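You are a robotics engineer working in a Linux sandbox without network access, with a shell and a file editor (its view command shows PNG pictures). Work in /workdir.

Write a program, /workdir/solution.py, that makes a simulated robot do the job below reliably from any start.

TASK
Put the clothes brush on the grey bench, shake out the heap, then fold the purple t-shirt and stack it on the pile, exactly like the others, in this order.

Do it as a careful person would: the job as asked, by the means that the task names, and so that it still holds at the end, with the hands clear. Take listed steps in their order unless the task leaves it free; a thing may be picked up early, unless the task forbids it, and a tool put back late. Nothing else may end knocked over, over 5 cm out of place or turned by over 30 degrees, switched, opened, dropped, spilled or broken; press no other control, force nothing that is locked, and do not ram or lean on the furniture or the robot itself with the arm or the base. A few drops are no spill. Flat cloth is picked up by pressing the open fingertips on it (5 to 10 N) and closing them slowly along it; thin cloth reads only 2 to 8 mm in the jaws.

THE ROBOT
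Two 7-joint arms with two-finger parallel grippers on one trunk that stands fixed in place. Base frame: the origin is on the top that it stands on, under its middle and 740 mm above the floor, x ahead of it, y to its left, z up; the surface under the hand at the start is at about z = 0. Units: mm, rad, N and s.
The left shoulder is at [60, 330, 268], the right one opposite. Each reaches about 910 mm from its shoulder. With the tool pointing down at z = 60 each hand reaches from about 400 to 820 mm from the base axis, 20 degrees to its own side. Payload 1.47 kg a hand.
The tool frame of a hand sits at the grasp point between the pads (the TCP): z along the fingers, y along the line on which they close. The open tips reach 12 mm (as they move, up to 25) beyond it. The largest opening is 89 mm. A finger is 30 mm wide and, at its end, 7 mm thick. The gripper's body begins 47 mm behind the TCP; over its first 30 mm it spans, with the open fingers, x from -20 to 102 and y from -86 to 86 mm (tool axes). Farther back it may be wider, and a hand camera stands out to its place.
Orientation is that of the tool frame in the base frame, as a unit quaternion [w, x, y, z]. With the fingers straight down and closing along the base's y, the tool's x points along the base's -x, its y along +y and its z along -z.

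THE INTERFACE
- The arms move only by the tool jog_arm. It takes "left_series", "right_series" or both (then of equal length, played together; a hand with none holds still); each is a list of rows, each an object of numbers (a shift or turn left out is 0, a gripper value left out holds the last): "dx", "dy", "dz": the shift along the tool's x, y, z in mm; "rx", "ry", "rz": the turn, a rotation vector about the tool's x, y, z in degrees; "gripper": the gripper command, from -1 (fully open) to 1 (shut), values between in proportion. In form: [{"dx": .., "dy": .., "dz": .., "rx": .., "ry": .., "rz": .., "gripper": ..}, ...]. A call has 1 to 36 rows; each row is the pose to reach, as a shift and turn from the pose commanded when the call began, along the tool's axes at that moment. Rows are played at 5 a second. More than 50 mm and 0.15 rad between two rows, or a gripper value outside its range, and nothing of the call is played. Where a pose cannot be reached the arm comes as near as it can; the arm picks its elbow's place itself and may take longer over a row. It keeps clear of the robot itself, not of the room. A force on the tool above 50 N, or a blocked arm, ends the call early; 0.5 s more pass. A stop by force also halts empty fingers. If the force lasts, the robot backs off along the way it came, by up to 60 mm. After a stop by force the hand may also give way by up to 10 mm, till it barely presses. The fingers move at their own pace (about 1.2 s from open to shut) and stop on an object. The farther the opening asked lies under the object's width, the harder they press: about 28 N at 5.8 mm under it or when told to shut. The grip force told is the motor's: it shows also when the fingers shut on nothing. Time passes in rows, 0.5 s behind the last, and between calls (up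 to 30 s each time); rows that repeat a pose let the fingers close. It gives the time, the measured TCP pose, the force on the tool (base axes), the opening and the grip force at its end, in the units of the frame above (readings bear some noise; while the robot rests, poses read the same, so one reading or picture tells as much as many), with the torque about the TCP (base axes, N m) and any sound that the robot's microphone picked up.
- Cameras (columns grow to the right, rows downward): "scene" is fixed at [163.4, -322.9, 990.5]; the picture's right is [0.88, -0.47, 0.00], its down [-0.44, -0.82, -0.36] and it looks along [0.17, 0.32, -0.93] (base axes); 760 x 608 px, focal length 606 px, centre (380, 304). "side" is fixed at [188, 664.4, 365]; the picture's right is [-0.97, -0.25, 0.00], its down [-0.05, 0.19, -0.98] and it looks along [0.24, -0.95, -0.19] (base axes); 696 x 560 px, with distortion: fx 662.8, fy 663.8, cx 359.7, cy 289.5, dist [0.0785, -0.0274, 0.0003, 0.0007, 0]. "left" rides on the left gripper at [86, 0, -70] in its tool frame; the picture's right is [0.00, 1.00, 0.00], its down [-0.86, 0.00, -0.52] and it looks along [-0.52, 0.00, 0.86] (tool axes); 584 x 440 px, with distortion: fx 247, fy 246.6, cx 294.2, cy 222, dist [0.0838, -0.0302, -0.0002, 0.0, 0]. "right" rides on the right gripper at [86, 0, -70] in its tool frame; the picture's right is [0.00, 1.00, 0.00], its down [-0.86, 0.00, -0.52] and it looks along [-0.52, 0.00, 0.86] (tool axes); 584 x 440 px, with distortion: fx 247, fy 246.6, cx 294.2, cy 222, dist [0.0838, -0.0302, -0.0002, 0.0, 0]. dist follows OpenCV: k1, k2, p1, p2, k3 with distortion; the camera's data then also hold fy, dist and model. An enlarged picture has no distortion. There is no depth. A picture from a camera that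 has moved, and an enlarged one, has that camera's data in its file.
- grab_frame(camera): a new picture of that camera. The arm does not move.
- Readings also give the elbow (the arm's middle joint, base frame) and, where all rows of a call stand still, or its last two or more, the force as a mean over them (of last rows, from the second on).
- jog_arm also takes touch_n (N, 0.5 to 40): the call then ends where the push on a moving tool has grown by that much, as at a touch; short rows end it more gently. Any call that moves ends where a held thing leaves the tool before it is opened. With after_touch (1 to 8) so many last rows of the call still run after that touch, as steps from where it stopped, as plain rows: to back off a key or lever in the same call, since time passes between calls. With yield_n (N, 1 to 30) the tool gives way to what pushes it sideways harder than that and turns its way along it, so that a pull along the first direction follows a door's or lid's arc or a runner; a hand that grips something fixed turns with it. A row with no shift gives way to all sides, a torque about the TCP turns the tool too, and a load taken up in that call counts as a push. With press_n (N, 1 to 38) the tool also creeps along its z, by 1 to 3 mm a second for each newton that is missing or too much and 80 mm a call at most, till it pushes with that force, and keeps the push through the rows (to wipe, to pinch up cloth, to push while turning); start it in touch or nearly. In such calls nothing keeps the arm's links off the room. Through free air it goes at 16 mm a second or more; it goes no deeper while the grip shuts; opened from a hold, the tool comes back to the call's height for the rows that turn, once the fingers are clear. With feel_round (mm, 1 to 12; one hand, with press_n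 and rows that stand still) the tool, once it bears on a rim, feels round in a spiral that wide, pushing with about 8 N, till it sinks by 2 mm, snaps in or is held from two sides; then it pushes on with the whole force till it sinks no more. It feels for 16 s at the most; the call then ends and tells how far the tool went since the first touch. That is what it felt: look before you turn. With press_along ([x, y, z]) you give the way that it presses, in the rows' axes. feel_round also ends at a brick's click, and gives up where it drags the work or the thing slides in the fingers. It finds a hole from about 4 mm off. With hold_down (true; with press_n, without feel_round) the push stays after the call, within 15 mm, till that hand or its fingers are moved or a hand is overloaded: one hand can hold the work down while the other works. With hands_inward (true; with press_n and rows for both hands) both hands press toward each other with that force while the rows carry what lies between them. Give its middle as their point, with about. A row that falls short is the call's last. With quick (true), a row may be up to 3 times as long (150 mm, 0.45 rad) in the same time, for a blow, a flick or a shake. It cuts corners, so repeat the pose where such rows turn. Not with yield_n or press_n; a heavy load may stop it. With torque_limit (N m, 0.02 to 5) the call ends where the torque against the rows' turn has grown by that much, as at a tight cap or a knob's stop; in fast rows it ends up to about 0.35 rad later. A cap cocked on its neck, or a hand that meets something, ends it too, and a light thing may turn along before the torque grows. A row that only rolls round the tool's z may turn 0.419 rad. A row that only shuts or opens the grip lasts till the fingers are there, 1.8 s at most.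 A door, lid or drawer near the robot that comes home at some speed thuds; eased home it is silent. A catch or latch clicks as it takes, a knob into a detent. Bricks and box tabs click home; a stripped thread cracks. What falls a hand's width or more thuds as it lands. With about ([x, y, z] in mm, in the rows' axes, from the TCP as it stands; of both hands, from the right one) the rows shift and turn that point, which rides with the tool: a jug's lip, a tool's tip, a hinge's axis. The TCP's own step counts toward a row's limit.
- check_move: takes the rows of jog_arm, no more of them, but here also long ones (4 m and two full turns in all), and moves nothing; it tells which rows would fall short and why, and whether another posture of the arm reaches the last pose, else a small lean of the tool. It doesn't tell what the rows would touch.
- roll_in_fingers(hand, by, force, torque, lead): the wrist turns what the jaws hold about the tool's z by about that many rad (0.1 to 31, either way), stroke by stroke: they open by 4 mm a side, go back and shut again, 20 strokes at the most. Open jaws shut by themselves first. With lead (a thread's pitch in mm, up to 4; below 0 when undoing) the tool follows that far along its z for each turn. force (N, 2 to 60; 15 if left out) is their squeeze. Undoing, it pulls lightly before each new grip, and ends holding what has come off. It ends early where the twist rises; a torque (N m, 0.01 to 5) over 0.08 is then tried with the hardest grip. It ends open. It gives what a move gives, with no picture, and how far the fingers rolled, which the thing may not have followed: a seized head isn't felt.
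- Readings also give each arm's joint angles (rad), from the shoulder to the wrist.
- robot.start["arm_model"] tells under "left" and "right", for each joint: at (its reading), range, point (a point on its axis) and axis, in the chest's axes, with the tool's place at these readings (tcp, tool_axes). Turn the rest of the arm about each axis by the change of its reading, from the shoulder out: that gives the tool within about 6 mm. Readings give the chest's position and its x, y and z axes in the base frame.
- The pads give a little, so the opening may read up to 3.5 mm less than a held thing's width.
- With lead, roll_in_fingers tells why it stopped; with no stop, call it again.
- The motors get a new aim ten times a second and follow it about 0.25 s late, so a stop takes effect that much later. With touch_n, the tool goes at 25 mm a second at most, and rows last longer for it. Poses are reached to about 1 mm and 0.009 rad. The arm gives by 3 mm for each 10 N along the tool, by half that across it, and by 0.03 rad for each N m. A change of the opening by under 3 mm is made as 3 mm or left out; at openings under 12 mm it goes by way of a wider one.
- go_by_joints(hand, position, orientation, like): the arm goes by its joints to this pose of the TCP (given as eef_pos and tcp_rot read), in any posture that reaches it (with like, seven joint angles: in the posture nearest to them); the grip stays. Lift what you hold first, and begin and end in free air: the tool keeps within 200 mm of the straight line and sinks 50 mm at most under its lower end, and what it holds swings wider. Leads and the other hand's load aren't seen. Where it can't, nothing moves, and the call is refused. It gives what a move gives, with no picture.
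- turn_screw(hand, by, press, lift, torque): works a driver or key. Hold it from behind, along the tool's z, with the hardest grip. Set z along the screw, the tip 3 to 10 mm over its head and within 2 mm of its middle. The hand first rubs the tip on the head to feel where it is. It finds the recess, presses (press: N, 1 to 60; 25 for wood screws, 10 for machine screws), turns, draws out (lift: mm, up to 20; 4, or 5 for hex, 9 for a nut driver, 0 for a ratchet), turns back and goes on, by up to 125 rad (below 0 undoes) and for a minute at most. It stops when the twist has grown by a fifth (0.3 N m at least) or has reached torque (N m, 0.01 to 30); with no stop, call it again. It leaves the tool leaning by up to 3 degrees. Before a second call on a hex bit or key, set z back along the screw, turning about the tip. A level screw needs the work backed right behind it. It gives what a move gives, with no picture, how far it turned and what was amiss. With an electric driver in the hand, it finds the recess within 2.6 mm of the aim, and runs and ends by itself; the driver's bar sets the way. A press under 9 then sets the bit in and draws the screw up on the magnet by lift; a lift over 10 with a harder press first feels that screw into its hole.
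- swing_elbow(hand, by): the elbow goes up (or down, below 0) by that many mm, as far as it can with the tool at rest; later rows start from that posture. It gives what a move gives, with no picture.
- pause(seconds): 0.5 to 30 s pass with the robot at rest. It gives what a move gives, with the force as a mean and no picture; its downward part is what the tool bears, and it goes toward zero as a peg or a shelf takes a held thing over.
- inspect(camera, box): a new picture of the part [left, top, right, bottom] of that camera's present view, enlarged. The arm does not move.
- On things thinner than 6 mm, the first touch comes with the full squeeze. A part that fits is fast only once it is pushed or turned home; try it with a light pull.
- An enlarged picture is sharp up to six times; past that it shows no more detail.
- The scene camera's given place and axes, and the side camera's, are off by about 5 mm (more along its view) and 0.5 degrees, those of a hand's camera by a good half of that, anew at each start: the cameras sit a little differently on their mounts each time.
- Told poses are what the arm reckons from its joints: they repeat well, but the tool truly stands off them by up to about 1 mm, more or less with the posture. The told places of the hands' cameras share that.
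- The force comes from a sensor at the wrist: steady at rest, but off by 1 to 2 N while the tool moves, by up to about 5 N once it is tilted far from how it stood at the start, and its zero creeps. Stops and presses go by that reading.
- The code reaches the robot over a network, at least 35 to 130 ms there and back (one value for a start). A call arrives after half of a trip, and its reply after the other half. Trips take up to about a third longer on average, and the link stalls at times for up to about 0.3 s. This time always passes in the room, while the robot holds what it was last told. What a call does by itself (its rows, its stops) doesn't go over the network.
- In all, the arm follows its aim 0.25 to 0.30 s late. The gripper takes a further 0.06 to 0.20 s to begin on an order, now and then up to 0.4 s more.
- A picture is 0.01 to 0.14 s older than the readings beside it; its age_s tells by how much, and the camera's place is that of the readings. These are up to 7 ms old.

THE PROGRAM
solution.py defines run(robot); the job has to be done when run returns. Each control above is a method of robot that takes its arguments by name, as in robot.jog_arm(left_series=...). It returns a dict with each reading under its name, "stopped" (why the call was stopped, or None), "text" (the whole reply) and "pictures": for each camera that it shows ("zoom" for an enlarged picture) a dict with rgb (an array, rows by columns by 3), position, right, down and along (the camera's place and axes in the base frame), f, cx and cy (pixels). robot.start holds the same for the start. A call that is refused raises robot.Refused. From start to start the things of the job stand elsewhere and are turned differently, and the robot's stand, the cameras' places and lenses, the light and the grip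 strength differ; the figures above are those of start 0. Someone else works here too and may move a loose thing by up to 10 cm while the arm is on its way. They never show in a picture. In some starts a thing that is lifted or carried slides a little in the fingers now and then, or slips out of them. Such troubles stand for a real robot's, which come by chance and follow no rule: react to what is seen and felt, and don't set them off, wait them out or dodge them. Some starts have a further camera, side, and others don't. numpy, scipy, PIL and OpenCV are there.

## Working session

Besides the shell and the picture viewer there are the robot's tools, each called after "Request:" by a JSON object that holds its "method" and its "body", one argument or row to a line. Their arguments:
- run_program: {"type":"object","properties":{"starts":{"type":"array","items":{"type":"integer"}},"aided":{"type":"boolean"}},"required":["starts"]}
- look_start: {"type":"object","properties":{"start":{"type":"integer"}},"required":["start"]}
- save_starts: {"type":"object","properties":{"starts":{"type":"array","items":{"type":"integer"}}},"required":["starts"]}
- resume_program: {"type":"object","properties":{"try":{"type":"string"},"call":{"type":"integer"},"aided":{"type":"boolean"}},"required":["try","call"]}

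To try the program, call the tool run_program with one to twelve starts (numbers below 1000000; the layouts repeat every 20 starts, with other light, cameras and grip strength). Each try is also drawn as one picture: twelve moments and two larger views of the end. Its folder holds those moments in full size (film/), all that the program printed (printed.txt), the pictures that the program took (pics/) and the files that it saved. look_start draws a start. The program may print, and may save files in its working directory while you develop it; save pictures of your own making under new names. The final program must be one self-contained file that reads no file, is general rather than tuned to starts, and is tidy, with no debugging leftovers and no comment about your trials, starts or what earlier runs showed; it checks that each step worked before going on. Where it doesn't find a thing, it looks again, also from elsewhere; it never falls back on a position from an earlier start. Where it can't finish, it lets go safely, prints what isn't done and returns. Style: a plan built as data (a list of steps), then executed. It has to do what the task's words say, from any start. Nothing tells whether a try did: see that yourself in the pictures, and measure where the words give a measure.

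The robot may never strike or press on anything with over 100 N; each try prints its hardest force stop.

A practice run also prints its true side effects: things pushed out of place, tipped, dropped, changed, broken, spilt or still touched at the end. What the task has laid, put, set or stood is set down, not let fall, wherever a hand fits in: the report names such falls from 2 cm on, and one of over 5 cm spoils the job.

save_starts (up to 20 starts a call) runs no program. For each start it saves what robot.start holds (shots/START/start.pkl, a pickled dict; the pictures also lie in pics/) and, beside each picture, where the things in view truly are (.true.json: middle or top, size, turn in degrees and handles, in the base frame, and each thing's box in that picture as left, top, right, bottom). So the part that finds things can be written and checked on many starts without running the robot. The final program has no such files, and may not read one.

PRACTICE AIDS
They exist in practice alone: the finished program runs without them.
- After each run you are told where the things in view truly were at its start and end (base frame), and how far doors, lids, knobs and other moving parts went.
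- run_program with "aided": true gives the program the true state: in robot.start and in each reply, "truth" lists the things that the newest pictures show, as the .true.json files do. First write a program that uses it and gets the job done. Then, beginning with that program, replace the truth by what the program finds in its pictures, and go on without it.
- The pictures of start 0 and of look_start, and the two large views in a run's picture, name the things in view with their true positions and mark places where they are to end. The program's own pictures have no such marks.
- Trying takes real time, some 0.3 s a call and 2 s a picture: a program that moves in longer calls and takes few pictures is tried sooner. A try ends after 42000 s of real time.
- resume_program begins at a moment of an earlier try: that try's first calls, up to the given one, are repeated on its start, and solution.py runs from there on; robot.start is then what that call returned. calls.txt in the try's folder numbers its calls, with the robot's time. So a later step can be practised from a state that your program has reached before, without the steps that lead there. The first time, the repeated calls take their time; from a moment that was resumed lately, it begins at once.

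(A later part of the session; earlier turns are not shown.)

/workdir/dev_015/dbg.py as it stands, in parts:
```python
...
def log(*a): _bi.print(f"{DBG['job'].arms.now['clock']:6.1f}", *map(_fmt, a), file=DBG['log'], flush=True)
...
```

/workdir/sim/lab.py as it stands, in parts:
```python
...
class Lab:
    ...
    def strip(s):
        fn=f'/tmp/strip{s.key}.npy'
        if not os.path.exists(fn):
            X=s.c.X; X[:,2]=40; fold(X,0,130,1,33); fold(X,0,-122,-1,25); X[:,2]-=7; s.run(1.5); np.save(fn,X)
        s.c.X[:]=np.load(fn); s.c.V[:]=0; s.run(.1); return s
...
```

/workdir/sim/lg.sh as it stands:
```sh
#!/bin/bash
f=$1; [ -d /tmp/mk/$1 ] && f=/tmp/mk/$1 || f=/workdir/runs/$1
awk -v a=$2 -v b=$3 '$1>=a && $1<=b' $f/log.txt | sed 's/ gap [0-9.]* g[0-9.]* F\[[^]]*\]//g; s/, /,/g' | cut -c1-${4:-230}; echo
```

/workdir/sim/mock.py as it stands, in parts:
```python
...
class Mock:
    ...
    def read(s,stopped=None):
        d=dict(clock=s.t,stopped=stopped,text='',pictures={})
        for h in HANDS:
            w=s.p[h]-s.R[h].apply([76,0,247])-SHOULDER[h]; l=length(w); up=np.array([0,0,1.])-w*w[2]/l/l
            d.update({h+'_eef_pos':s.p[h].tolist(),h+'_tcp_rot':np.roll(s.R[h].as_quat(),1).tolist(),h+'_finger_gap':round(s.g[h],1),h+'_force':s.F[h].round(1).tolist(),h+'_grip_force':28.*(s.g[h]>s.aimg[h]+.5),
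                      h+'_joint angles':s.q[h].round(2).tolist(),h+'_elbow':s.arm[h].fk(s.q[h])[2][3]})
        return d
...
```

View /tmp/m.png

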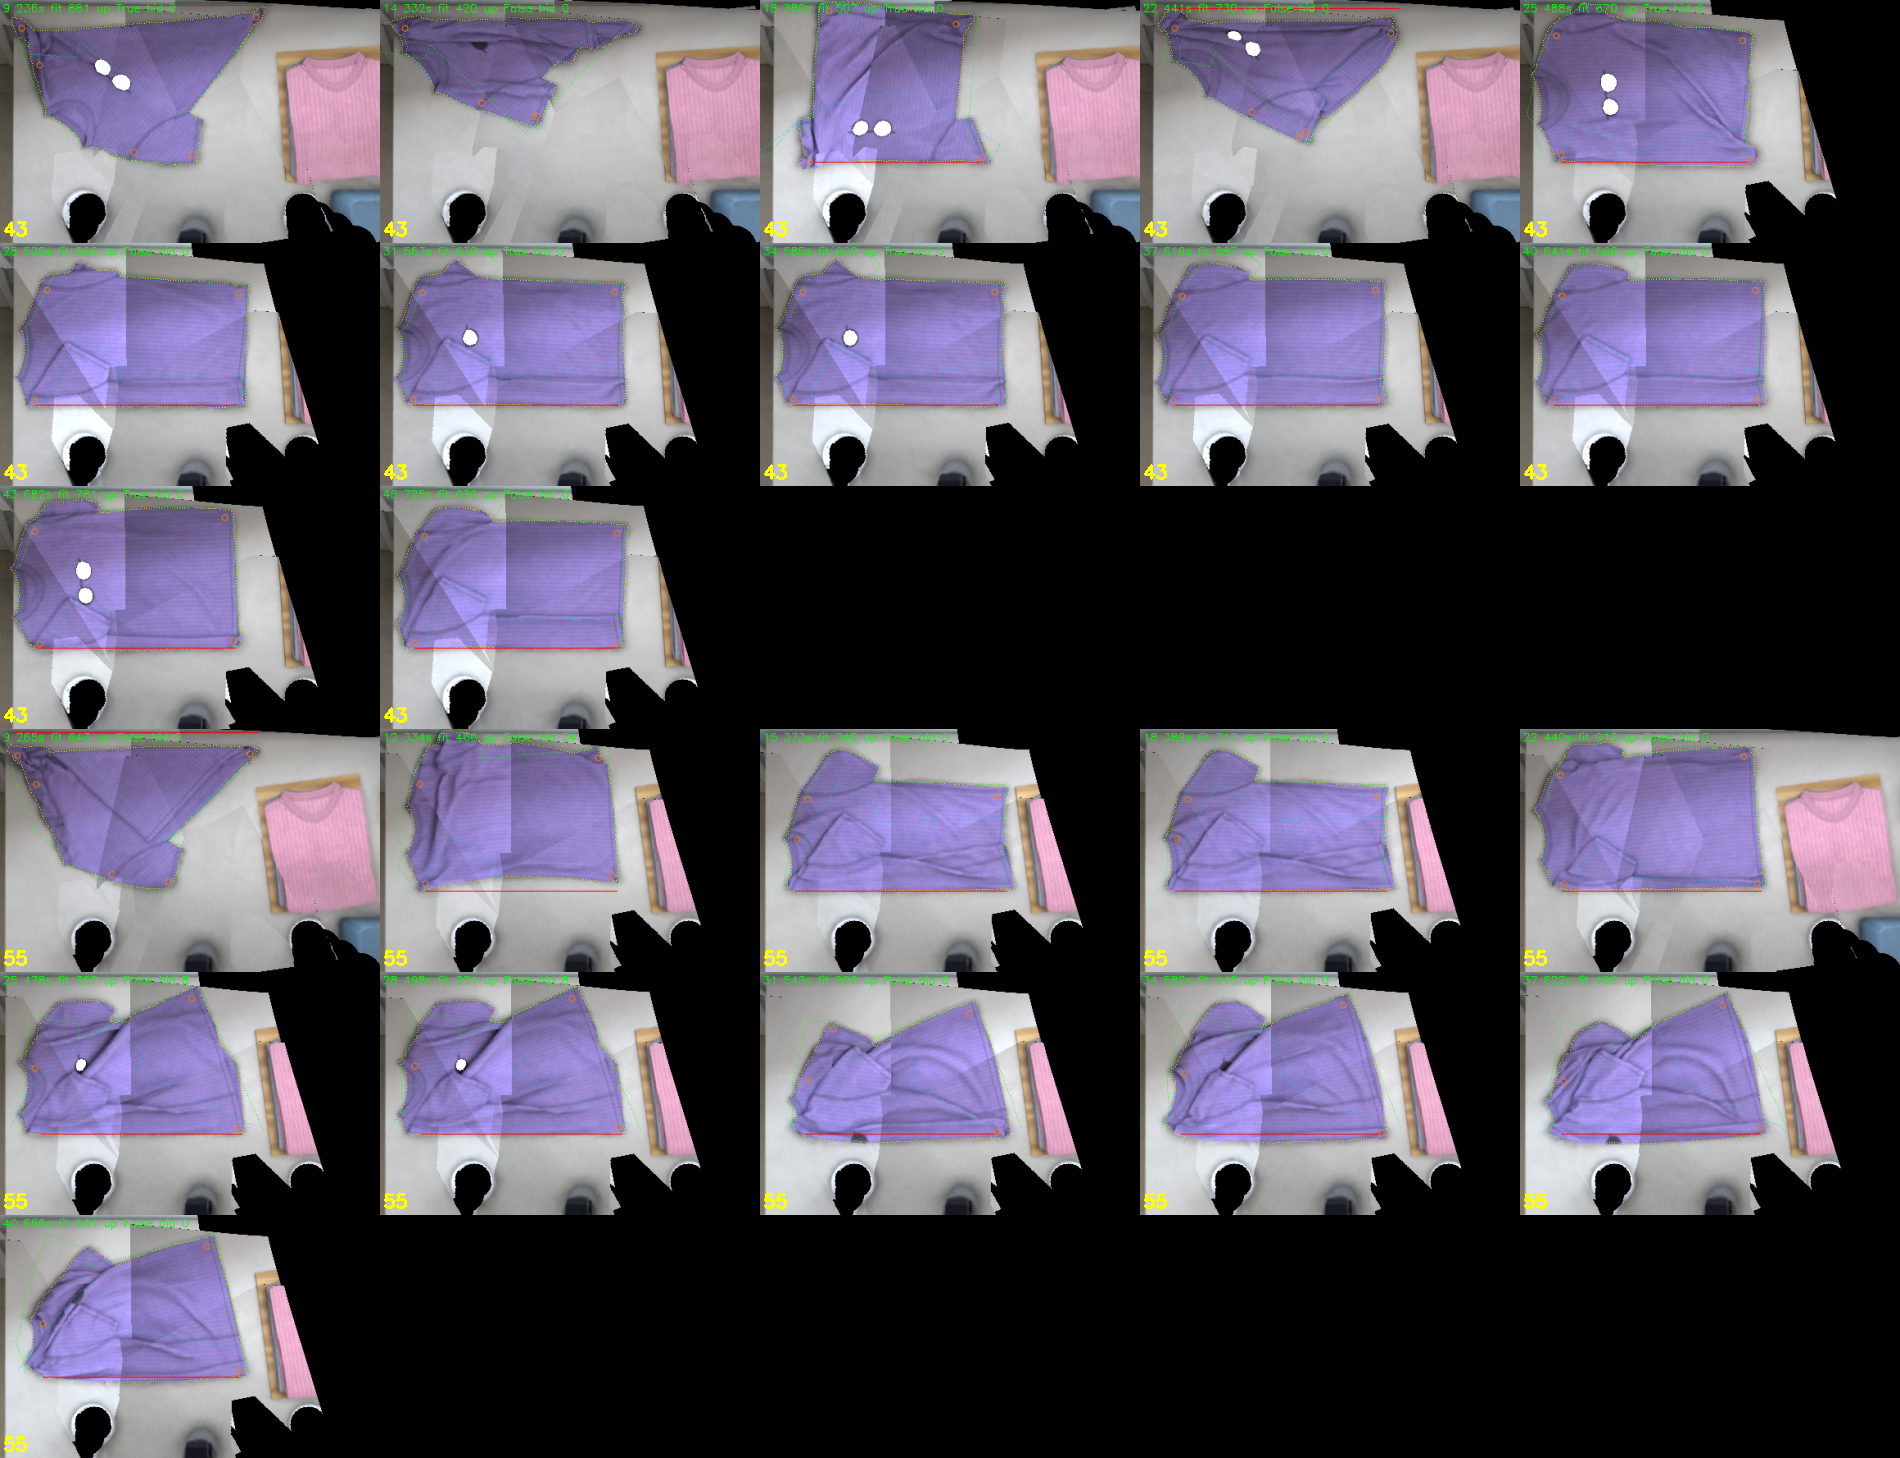

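```bash
cd /workdir && cat dev/load.py dev/geo.py | head -80; ls dev sim; sim/lg.sh 015_start55 430 480 260
```

```text
import sys,glob,time,os,pickle; sys.path.insert(0,'/workdir/dev')
for _f in ('p1','p2','p3','p4'):
    if os.path.exists(f'/workdir/dev/{_f}.py'): exec(compile(open(f'/workdir/dev/{_f}.py').read(),f'/workdir/dev/{_f}.py','exec'))
import geo
def rgb(v):
    c=np.exp(np.dstack([v.light+v.tint[...,1],v.light,v.light+v.tint[...,0]]))*140*v.seen[...,None]
    return np.clip(c,0,255).astype('u1')
def up(im): return np.ascontiguousarray(im[::-1,::-1])
def line(im,pts,col,close=True): cv2.polylines(im,[to_cells(pts)],close,col,1)
def sheet(ims,cols,scale=1,out='/tmp/m.png'):
    ims=list(ims)+[np.zeros_like(ims[0])]*(-len(ims)%cols)
    m=np.vstack([np.hstack(ims[i:i+cols]) for i in range(0,len(ims),cols)]); cv2.imwrite(out,cv2.resize(m,None,fx=scale,fy=scale,interpolation=cv2.INTER_AREA))
import json,glob,pickle,numpy as np,cv2
def truth(s):
    T={}
    for f in glob.glob(f'/workdir/shots/{s}/pics/*.true.json'):
        for t in json.load(open(f))['things']: T[t['name']]=t
    return T
def start(s): return pickle.load(open(f'/workdir/shots/{s}/start.pkl','rb'))
def loadpic(path):
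    p=json.load(open(path.replace('.png','.json'))); p={k:(np.array(v) if isinstance(v,list) else v) for k,v in p.items()}
    p['rgb']=cv2.imread(path)[:,:,::-1].copy(); return p
def rays(p,uv):
    uv=np.asarray(uv,float).reshape(-1,2)
    K=np.array([[p['f'],0,p['cx']],[0,p.get('fy',p['f']),p['cy']],[0,0,1.]])
    n=cv2.undistortPoints(uv[:,None],K,np.array(p.get('dist',np.zeros(5)),float))[:,0]
    return n[:,:1]*p['right']+n[:,1:]*p['down']+p['along']
def proj(p,X):
    d=np.asarray(X,float)-p['position']; z=d@p['along']; x=d@p['right']/z; y=d@p['down']/z
    if 'dist' in p:
        k1,k2,p1,p2,_=p['dist']; r2=np.minimum(x*x+y*y,2.6); g=1+k1*r2+k2*r2*r2
        x,y=x*g+2*p1*x*y+p2*(r2+2*x*x),y*g+p1*(r2+2*y*y)+2*p2*x*y
    return np.stack([x*p['f']+p['cx'],y*p.get('fy',p['f'])+p['cy']],-1)
def ortho(p,z=0,x=(-150,800),y=(-1000,900),res=2.):
    X,Y=np.meshgrid(np.arange(x[1],x[0],-res),np.arange(y[1],y[0],-res),indexing='ij')
    uv=proj(p,np.stack([X,Y,np.full_like(X,z)],-1)).astype(np.float32)
    return cv2.remap(p['rgb'],uv[...,0],uv[...,1],cv2.INTER_LINEAR)
def pic_at(d,t,cam):
    d=d if d.startswith('/') else '/workdir/runs/'+d
    T=[float(l.split()[1]) for l in open(d+'/calls.txt') if 'grab_frame' in l]
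    fs=sorted((f for f in glob.glob(f'{d}/pics/*.png') if '/000_' not in f),key=lambda f:int(f.split('/')[-1].split('_')[0]))
    assert len(T)==len(fs),(len(T),len(fs))
    return min((abs(a-t),f) for a,f in zip(T,fs) if f.endswith(cam+'.png'))[1]
dev:
crop.py
dbg.py
dm.py
e1.py
e2.py
e3.py
e4.py
e5.py
e6.py
e7.py
e8.py
e9.py
ed.py
geo.py
hit.py
ikfit.py
kin.py
lib0.py
load.py
mk.sh
mont.py
p1.py
p2.py
p3.py
p4.py
story.py

sim:
cloth.py
dry.sh
film.py
film3.py
heap0_23.npy
heap10_23.npy
heap11_23.npy
heap12_23.npy
heap13_23.npy
heap14_23.npy
heap15_23.npy
heap16_23.npy
heap17_23.npy
heap18_23.npy
heap19_23.npy
heap1_23.npy
heap2_23.npy
heap3_23.npy
heap4_23.npy
heap5_23.npy
heap6_23.npy
heap7_23.npy
heap8_23.npy
heap9_23.npy
jit.py
lab.py
lg.sh
mock.py
par.sh
x1.py
x2.py
x3.py
x4.py
x5.py
x6.py
x7.py
x8.py
 430.6   jog 6 {quick: True}  | l [412,400,340,0,22] e[-89,264,517] q[-0.4,-0.8,0.1,0.1,-0.3] | r [401,38,340,0,22] e[36,-336,565] q[0.6,-0.3,0.2,0.1,0.8]
 432.7   jog 4 {quick: True}  | l [336,528,340,0,22] e[-99,249,506] q[-0.5,-0.8,-0.1,-0.1,-0.5] | r [268,-28,340,0,22] e[-64,-428,520] q[0.7,-0.7,0.2,0.2,0.8]
 435.5   jog 5 {quick: True}  | l [370,219,339,0,16] e[-116,269,501] q[-0.2,-0.8,0.4,0.4,0.0] | r [353,-168,341,0,16] e[-72,-417,520] q[0.6,-0.7,-0.0,-0.0,0.5]
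 437.7 UNWIND left (0.3,-0.8,0.0,2.4,0.0,1.2,0.3)
 439.6   jog 2 {quick: True}  | l [346,114,340,0,22] e[-94,388,516] q[0.4,-0.8,0.2,0.2,0.5] | r [383,-224,340,0,22] e[-95,-423,504] q[0.5,-0.8,-0.1,-0.1,0.4]
 439.6 SHOT 13 see_shirt
 439.6 TRUE {centre: [421.0,245.0],corners: [[224.0,512.0],[223.0,-131.0],[648.0,-91.0],[647.0,462.0]],top_z: 36.0,own_corners: [[635.0,-91.0],[231.0,-133.0],[364.0,399.0],[627.0,433.0]],lies_open: 0.8,neck: [380.0,540.0]}
 439.6 FIT 22 912.6 held [[37.3,-154.5],[644.7,-204.3]] up False ends [[532.3,496.2],[558.2,-75.6]] ((hem,1),(hem,-1),(shoulder,1),(shoulder,-1))
 439.6 ===== fold the first side real 118 min
 439.6 > pinch ({left: ([532.3,496.2],92.6),right: ([558.2,-75.6],92.6)}) 
 443.3   jog 6 {quick: True}  | l [533,494,136,93,0] e[159,360,547] q[-0.2,0.2,-0.1,0.0,1.3] | r [557,-76,135,93,0] e[184,-235,522] q[0.8,0.4,-0.3,0.1,-1.2]
 445.3   jog 3 {}  | l [532,496,9,93,0] e[219,376,515] q[-0.3,0.4,-0.1,0.1,1.2] | r [557,-76,9,93,0] e[221,-205,485] q[0.7,0.6,-0.3,0.2,-1.3]
 454.4   jog 7 {press_n: 6}  | l [534,497,5,93,0] e[223,375,513] q[-0.2,0.4,-0.1,0.1,1.2] | r [558,-75,7,93,0] e[222,-204,484] q[0.7,0.6,-0.3,0.2,-1.3]
 454.4 > stretch (562.5) {shakes: 0}
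 457.5   jog 11 {quick: True}  | l [275,474,578,90,0] e[31,332,564] q[-0.3,-0.3,-0.2,-0.1,1.1] | r [277,-93,578,90,0] e[89,-300,563] q[0.9,-0.0,-0.1,0.0,-0.7]
 459.6   jog 26 {touch_n: 3} stopped in row 7 (left hand): the force on the tool changed by as much as was asked; the commanded pose now lies on the row's line,as far along as the tool got | l [276,500,578,90,0] e[43,338,565] q[-0.3,-0.2,-0.2,-0.1,1.0] | r [27
 460.6   jog 2 {quick: True}  | l [276,496,577,90,0] e[40,337,565] q[-0.3,-0.2,-0.2,-0.1,1.0] | r [277,-116,578,91,0] e[77,-317,565] q[0.9,-0.1,-0.1,-0.0,-0.8]
 460.6 SHOT 14 stretch
 460.6 > lay_toward () 
 464.8   jog 17 {}  | l [634,488,516,90,68] e[28,324,564] q[-0.2,-0.3,-0.0,-0.0,1.3] | r [635,-124,513,90,68] e[54,-362,564] q[0.7,-0.3,-0.4,-0.4,-0.9]
 464.8 > lay ([607.5,182.0],[227.5,182.0],370.0,14) 
 472.3   jog 30 {}  | l [229,487,102,90,0] e[-96,255,511] q[-0.5,-0.8,-0.3,-0.2,1.0] | r [228,-126,105,90,0] e[3,-440,539] q[1.0,-0.6,-0.2,-0.1,-0.6]
 472.3 > note_hold ([207.5,182.0],611.7,1) 
 474.3   jog 7 {quick: True}  | l [412,401,341,0,22] e[-105,362,514] q[0.1,-0.8,-0.2,-0.2,-0.0] | r [403,41,339,0,22] e[44,-337,565] q[0.7,-0.2,0.1,0.0,0.8]
 475.5 UNWIND left (-0.2,-0.7,-0.0,2.4,-0.0,1.1,-0.2)
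 477.2   jog 4 {quick: True}  | l [337,529,340,0,22] e[-118,285,502] q[-0.3,-0.8,-0.2,-0.2,-0.4] | r [267,-28,339,0,22] e[-52,-439,522] q[0.8,-0.7,0.1,0.1,0.9]
 478.4 UNWIND left (-0.6,-0.8,-0.0,2.5,-0.0,1.1,-0.6)
 478.4 SHOT 15 see_shirt
 478.4 TRUE {centre: [403.0,253.0],corners: [[218.0,534.0],[214.0,-133.0],[660.0,11.0],[597.0,448.0]],top_z: 48.0,own_corners: [[331.0,-104.0],[536.0,-46.0],[569.0,389.0],[389.0,407.0]],lies_open: 0.7,neck: [341.0,531.0]}
 478.4 FIT 25 357.5 held [[30.6,29.4],[586.1,-226.6]] up False ends None ((hem,1),(hem,-1),(shoulder,1))
 478.4 !!!!! fold the first side Trouble('the shirt does not lie spread')
```

```bash
cd /workdir && cat > dev/pinches.py <<'E'
import sys,re,glob
for d in sorted(glob.glob(f'/workdir/runs/{sys.argv[1]}_start*')):
    L=open(d+'/log.txt').read().split('\n'); step=''; out=[]
    for i,l in enumerate(L):
        if '=====' in l: step=l.split('=====')[1].split('real')[0].replace('the ','').replace('fold ','').strip()[:6]
        if 'press_n: 6' in l and 'jog' in l and step in ('spread','first ','second'):
            g=re.findall(r'\| (\w) \[(\S+) (\S+) (\S+) .*?gap (\S+) g(\S+)',l)
            t0=float(L[i-1].split()[0]) if L[i-1].split() else 0
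            nx=next((m for m in L[i:] if ' FIT ' in m or 'check_shape' in m or '!!!' in m),'')
            later=next((m for m in L[i+1:] if 'touch_n: 3' in m),''); g2=re.findall(r'gap (\S+)',later)
            tr=next((m for m in L[i+1:] if 'TRUE {' in m),''); 
            res=re.search(r'FIT (\d+) (\S+) held (\[\[.*?\]\])',nx)
            print(d[-2:],step,' '.join(f'{h}({x}{y}{z[:-1]}) {a}/{f}' for h,x,y,z,a,f in g),f'{float(l.split()[0])-t0:.0f}s',g2 if step!='second' else '', (res[1],res[2][:-2],re.sub(r'\.\d','',res[3])) if res else nx[7:90])
E
python3 dev/pinches.py 015 | sed "s/['\"]//g; s/, /,/g" | cut -c1-170
```

```text
40 spread l(272,92,5) 3.9/28.0 r(668,-263,14) 4.8/28.3 5s [3.9,4.4] (9,734,[[94,-209],[648,-158]])
40 first  l(588,412,5) 3.7/27.7 r(552,-167,5) 3.7/28.2 6s [3.7,3.7] (12,715,[[22,-126],[639,-135]])
40 first  l(521,414,5) 3.7/27.6 r(533,-176,5) 3.7/27.4 5s [3.7,3.7] (15,891,[[22,-127],[641,-133]])
40 second l(627,353,5) 3.9/28.5 r(595,-177,5) 3.7/28.3 5s  > check_shape (Shirt,Box([395.0,126.9],(686.0,288.8),90.7),(660,284.0),(45,
42 spread l(386,283,6) 4.0/27.7 r(667,-202,14) 5.2/17.8 5s [4.0,4.4] (19,908,[[51,-185],[635,-165]])
42 first  l(592,462,6) 3.6/28.0 r(562,-132,6) 3.6/27.7 5s [3.6,3.6] (22,697,[[16,-157],[641,-146]])
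42 second l(658,357,9) 4.4/6.6 r(606,-141,6) 3.6/28.2 10s  > check_shape (Shirt,Box([403.1,170.4],(683.0,291.3),89.3),(660,284.0),(45,
42 spread l(404,253,5) 4.0/28.3 r(661,-230,13) 4.0/27.9 4s [4.0,4.0] (38,783,[[44,-176],[603,-255]])
42 first  l(568,494,5) 3.6/27.8 r(627,-96,7) 4.4/28.1 6s [3.6,4.4] 
43 spread l(621,517,18) 7.6/18.7 r(353,128,5) 4.4/27.6 5s [7.2,4.0] (18,507,[[160,230],[208,-293]])
43 spread l(218,447,11) 7.2/18.5 r(636,0,14) 5.2/6.3 9s [6.8,4.8] (22,729,[[76,233],[565,-247]])
43 spread l(365,254,5) 3.6/27.9 r(608,-168,6) 4.4/27.9 5s [3.6,4.4] (25,669,[[99,-204],[675,-156]])
43 first  l(575,494,6) 3.6/28.7 r(525,-81,6) 5.6/28.0 5s [3.6,5.2] (28,556,[[27,-167],[639,-126]])
43 first  l(534,467,5) 4.4/7.8 r(494,-132,6) 4.0/28.0 9s [4.4,4.0] (31,639,[[27,-154],[654,-128]])
43 first  l(530,477,6) 3.6/27.8 r(499,-119,6) 6.4/16.9 5s [3.6,6.4] (37,586,[[21,-150],[644,-136]])
43 spread l(546,468,6) 6.8/3.7 r(563,-123,5) 4.8/6.9 9s [3.6,4.8] (43,781,[[39,-169],[644,-189]])
43 first  l(542,497,6) 4.4/8.5 r(550,-93,5) 3.6/28.7 9s [4.0,3.6] (46,636,[[26,-159],[639,-137]])
43 second l(615,394,7) 6.0/14.2 r(563,-128,5) 4.0/28.0 10s  > check_shape (Shirt,Box([365.1,189.5],(692.1,283.5),91.3),(660,284.0),(45,
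44 spread l(435,518,5) 4.0/27.5 r(623,125,11) 4.3/27.5 6s [4.0,4.3] (18,341,[[375,-229],[585,208]])
44 spread l(395,481,7) 4.8/28.3 r(622,160,10) 5.2/27.7 5s [4.3,4.3] 
47 spread l(448,145,5) 4.1/24.2 r(572,-243,14) 4.1/23.7 6s [4.1,4.1] (12,299,[[367,-247],[581,190]])
47 spread l(383,237,5) 4.1/23.7 r(567,-238,12) 5.3/23.7 6s [4.1,4.8] (28,901,[[47,-172],[633,-210]])
47 first  l(484,478,6) 4.1/8.2 r(519,-103,5) 4.1/23.6 9s [4.1,4.1] (31,724,[[28,-139],[643,-144]])
47 first  l(456,457,5) 4.1/24.4 r(456,-133,5) 4.1/23.6 6s [3.6,3.6] (34,810,[[23,-142],[640,-138]])
47 second l(553,363,6) 6.5/11.7 r(510,-141,5) 4.1/23.7 9s  > check_shape (Shirt,Box([303.4,171.6],(681.0,287.0),92.0),(660,284.0),(45,
49 spread l(279,478,5) 3.8/27.5 r(628,97,11) 5.1/27.5 5s [3.8,4.8] (13,327,[[74,-184],[624,-195]])
49 spread l(583,701,5) 4.5/17.6 r(607,221,10) 4.5/28.4 5s [4.5,3.8] (17,300,[[113,-176],[635,-151]])
49 first  l(527,684,5) 4.5/16.5 r(509,144,10) 9.0/28.1 5s [3.8,8.3] (20,714,[[49,-145],[610,-78]])
49 first  l(514,646,5) 3.8/10.4 r(431,95,7) 5.1/28.0 9s [3.8,5.1] (23,804,[[44,-145],[644,-122]])
49 second l(601,618,8) 7.0/16.1 r(547,116,7) 4.5/27.9 4s  > check_shape (Shirt,Box([364.3,422.0],(669.6,295.5),92.0),(660,284.0),(45,
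52 spread l(239,34,5) 3.6/27.9 r(641,-344,15) 3.6/27.5 5s [3.6,3.6] (9,772,[[50,-166],[621,-213]])
52 first  l(537,361,7) 4.4/27.7 r(575,-196,6) 4.0/28.0 5s [4.4,3.6] (11,824,[[26,-98],[634,-147]])
52 first  l(476,378,5) 3.6/27.5 r(508,-215,5) 4.0/27.7 5s [3.6,4.0] (13,865,[[27,-138],[642,-146]])
52 second l(596,286,6) 3.6/27.9 r(570,-228,5) 4.4/27.3 6s  > check_shape (Shirt,Box([364.7,71.5],(685.2,286.5),90.8),(660,284.0),(45,
53 spread l(271,231,6) 4.0/28.1 r(671,-114,13) 4.7/28.1 6s [4.0,4.7] (12,849,[[53,-181],[598,-201]])
53 first  l(579,474,5) 4.0/28.6 r(585,-101,5) 4.0/27.5 5s [4.0,4.0] (15,942,[[15,-105],[639,-160]])
53 first  l(524,489,5) 3.6/28.2 r(557,-88,5) 4.0/27.9 5s [3.6,4.0] (18,780,[[33,-145],[646,-137]])
53 second l(644,405,6) 5.0/27.9 r(595,-110,5) 4.3/28.0 5s  > check_shape (Shirt,Box([400.8,204.9],(682.3,305.6),91.5),(660,284.0),(45,
53 spread l(415,332,5) 3.6/27.6 r(673,-131,12) 3.2/11.7 9s [3.6,2.9] (32,980,[[50,-180],[658,-223]])
53 first  l(586,519,5) 3.6/27.8 r(615,-61,5) 3.6/27.7 10s [3.6,3.6] (35,903,[[12,-117],[634,-159]])
53 second l(642,419,4) 4.3/5.7 r(617,-93,5) 3.6/27.7 10s  > check_shape (Shirt,Box([396.0,201.3],(683.7,283.7),92.5),(660,284.0),(45,
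55 spread l(264,271,8) 4.1/24.5 r(626,-147,12) 2.8/10.0 9s [4.1,2.8] (12,466,[[57,-145],[641,-195]])
55 first  l(503,499,5) 4.3/23.6 r(557,-62,7) 3.6/23.7 5s [4.1,3.6] (15,739,[[20,-94],[664,-83]])
55 spread l(488,470,5) 3.6/23.6 r(497,-108,7) 2.8/5.8 9s [3.6,2.8] (22,912,[[37,-154],[644,-204]])
55 first  l(534,497,5) 5.2/24.0 r(558,-75,7) 3.2/3.0 9s [5.2,2.8] (25,357,[[30,29],[586,-226]])
55 spread l(414,507,5) 4.1/24.1 r(621,29,13) 3.6/7.9 10s [4.1,3.6] (31,503,[[25,40],[576,-161]])
55 spread l(372,467,6) 4.3/23.8 r(576,-26,6) 3.6/24.1 5s [4.1,3.6] (34,445,[[19,24],[589,-196]])
55 spread l(395,478,5) 3.6/24.0 r(602,-6,7) 3.6/24.1 5s [3.6,3.6] (37,491,[[18,53],[569,-194]])
55 spread l(368,480,7) 4.3/23.9 r(600,-4,6) 3.6/23.8 5s [4.3,3.6] (40,561,[[41,-53],[621,-196]])
55 spread l(370,483,5) 4.3/23.9 r(227,-114,6) 6.0/13.7 5s [4.3,5.2] !!!!! spread the shirt Trouble(the shirt does not come to lie flat)
56 spread l(296,532,5) 3.9/27.7 r(630,131,10) 3.7/27.6 5s [3.9,3.7] (21,309,[[51,-189],[635,-176]])
56 spread l(594,709,5) 3.9/27.8 r(236,151,3) 4.4/7.4 9s [3.9,4.4] (25,890,[[22,-185],[651,215]])
56 spread l(333,597,5) 6.0/4.3 r(625,111,10) 3.9/7.7 10s [3.7,3.7] (29,1016,[[47,-169],[639,-232]])
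56 first  l(509,771,5) 3.9/28.1 r(594,194,7) 3.7/28.2 5s [3.9,3.7] (32,827,[[17,-99],[657,-122]])
56 first  l(470,748,5) 3.9/8.0 r(486,158,5) 3.9/27.6 9s [3.9,3.7] (35,907,[[19,-140],[636,-132]])
56 second l(610,633,7) 7.1/14.6 r(562,140,5) 3.9/9.7 10s  > check_shape (Shirt,Box([365.8,442.2],(680.4,293.8),91.4),(660,284.0),(45,
57 spread l(417,257,5) 3.9/28.1 r(675,-177,11) 4.7/27.9 5s [3.6,4.7] (16,855,[[80,-205],[647,-199]])
57 first  l(599,492,5) 3.9/27.6 r(593,-80,5) 3.9/27.8 5s [3.9,3.9] (19,952,[[27,-128],[637,-149]])
57 second l(625,400,6) 4.4/28.4 r(610,-95,5) 5.2/17.8 5s  > check_shape (Shirt,Box([391.1,198.6],(678.3,299.5),94.0),(660,284.0),(45,
59 spread l(274,58,5) 4.8/7.4 r(671,-337,12) 4.8/27.0 9s [4.4,4.8] (9,838,[[42,-174],[638,-207]])
59 first  l(572,378,6) 3.6/26.9 r(592,-210,6) 3.6/27.6 5s [3.6,3.6] (11,828,[[22,-131],[651,-123]])
59 second l(642,281,6) 3.6/26.7 r(581,-244,5) 4.4/27.2 5s  > check_shape (Shirt,Box([395.4,67.9],(685.6,280.8),90.5),(660,284.0),(45,
59 spread l(457,142,5) 4.4/17.7 r(676,-335,14) 6.8/15.5 5s [4.4,6.4] (23,760,[[70,-197],[633,-190]])
59 first  l(562,368,5) 5.6/3.7 r(584,-219,6) 4.4/4.8 10s [5.2,4.0] (25,694,[[15,-123],[643,-157]])
59 first  l(521,366,6) 3.2/26.9 r(556,-222,6) 5.2/6.5 13s [3.2,5.2] (27,843,[[21,-127],[646,-133]])
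59 second l(632,289,5) 3.6/27.2 r(592,-230,6) 4.4/27.2 5s  > check_shape (Shirt,Box([391.7,75.9],(687.2,283.0),91.3),(660,284.0),(45,
```

```bash
cd /workdir && cat > dev/after.py <<'E'
# after.py run kind w cols: fit pictures after lay_away / lay_toward
import sys,glob,cv2,numpy as np,re
run,kind,w,cols=sys.argv[1],sys.argv[2],int(sys.argv[3]),int(sys.argv[4]); ims=[]
for d in sorted(glob.glob(f'/workdir/runs/{run}_start*')):
    last=None
    for l in open(d+'/log.txt'):
        if '> lay_' in l: last=l.split()[2]
        if ' FIT ' in l and last=='lay_'+kind:
            last=None; im=cv2.imread(f'{d}/d{int(l.split()[2]):02d}.png'); im=im[:int(im.shape[0]*(.75 if kind=='away' else .85)),:int(im.shape[1]*.8)]
            im=cv2.resize(im,(w,int(w*(.6 if kind=='away' else .68))),interpolation=cv2.INTER_AREA); cv2.putText(im,d[-2:],(3,im.shape[0]-4),0,.6,(0,255,255),2); ims.append(im)
ims+=[0*ims[0]]*(-len(ims)%cols)
cv2.imwrite('/tmp/m.png',np.vstack([np.hstack(ims[i:i+cols]) for i in range(0,len(ims),cols)]))
E
python3 dev/after.py 015 away 330 6
```

```text
(no output)
```

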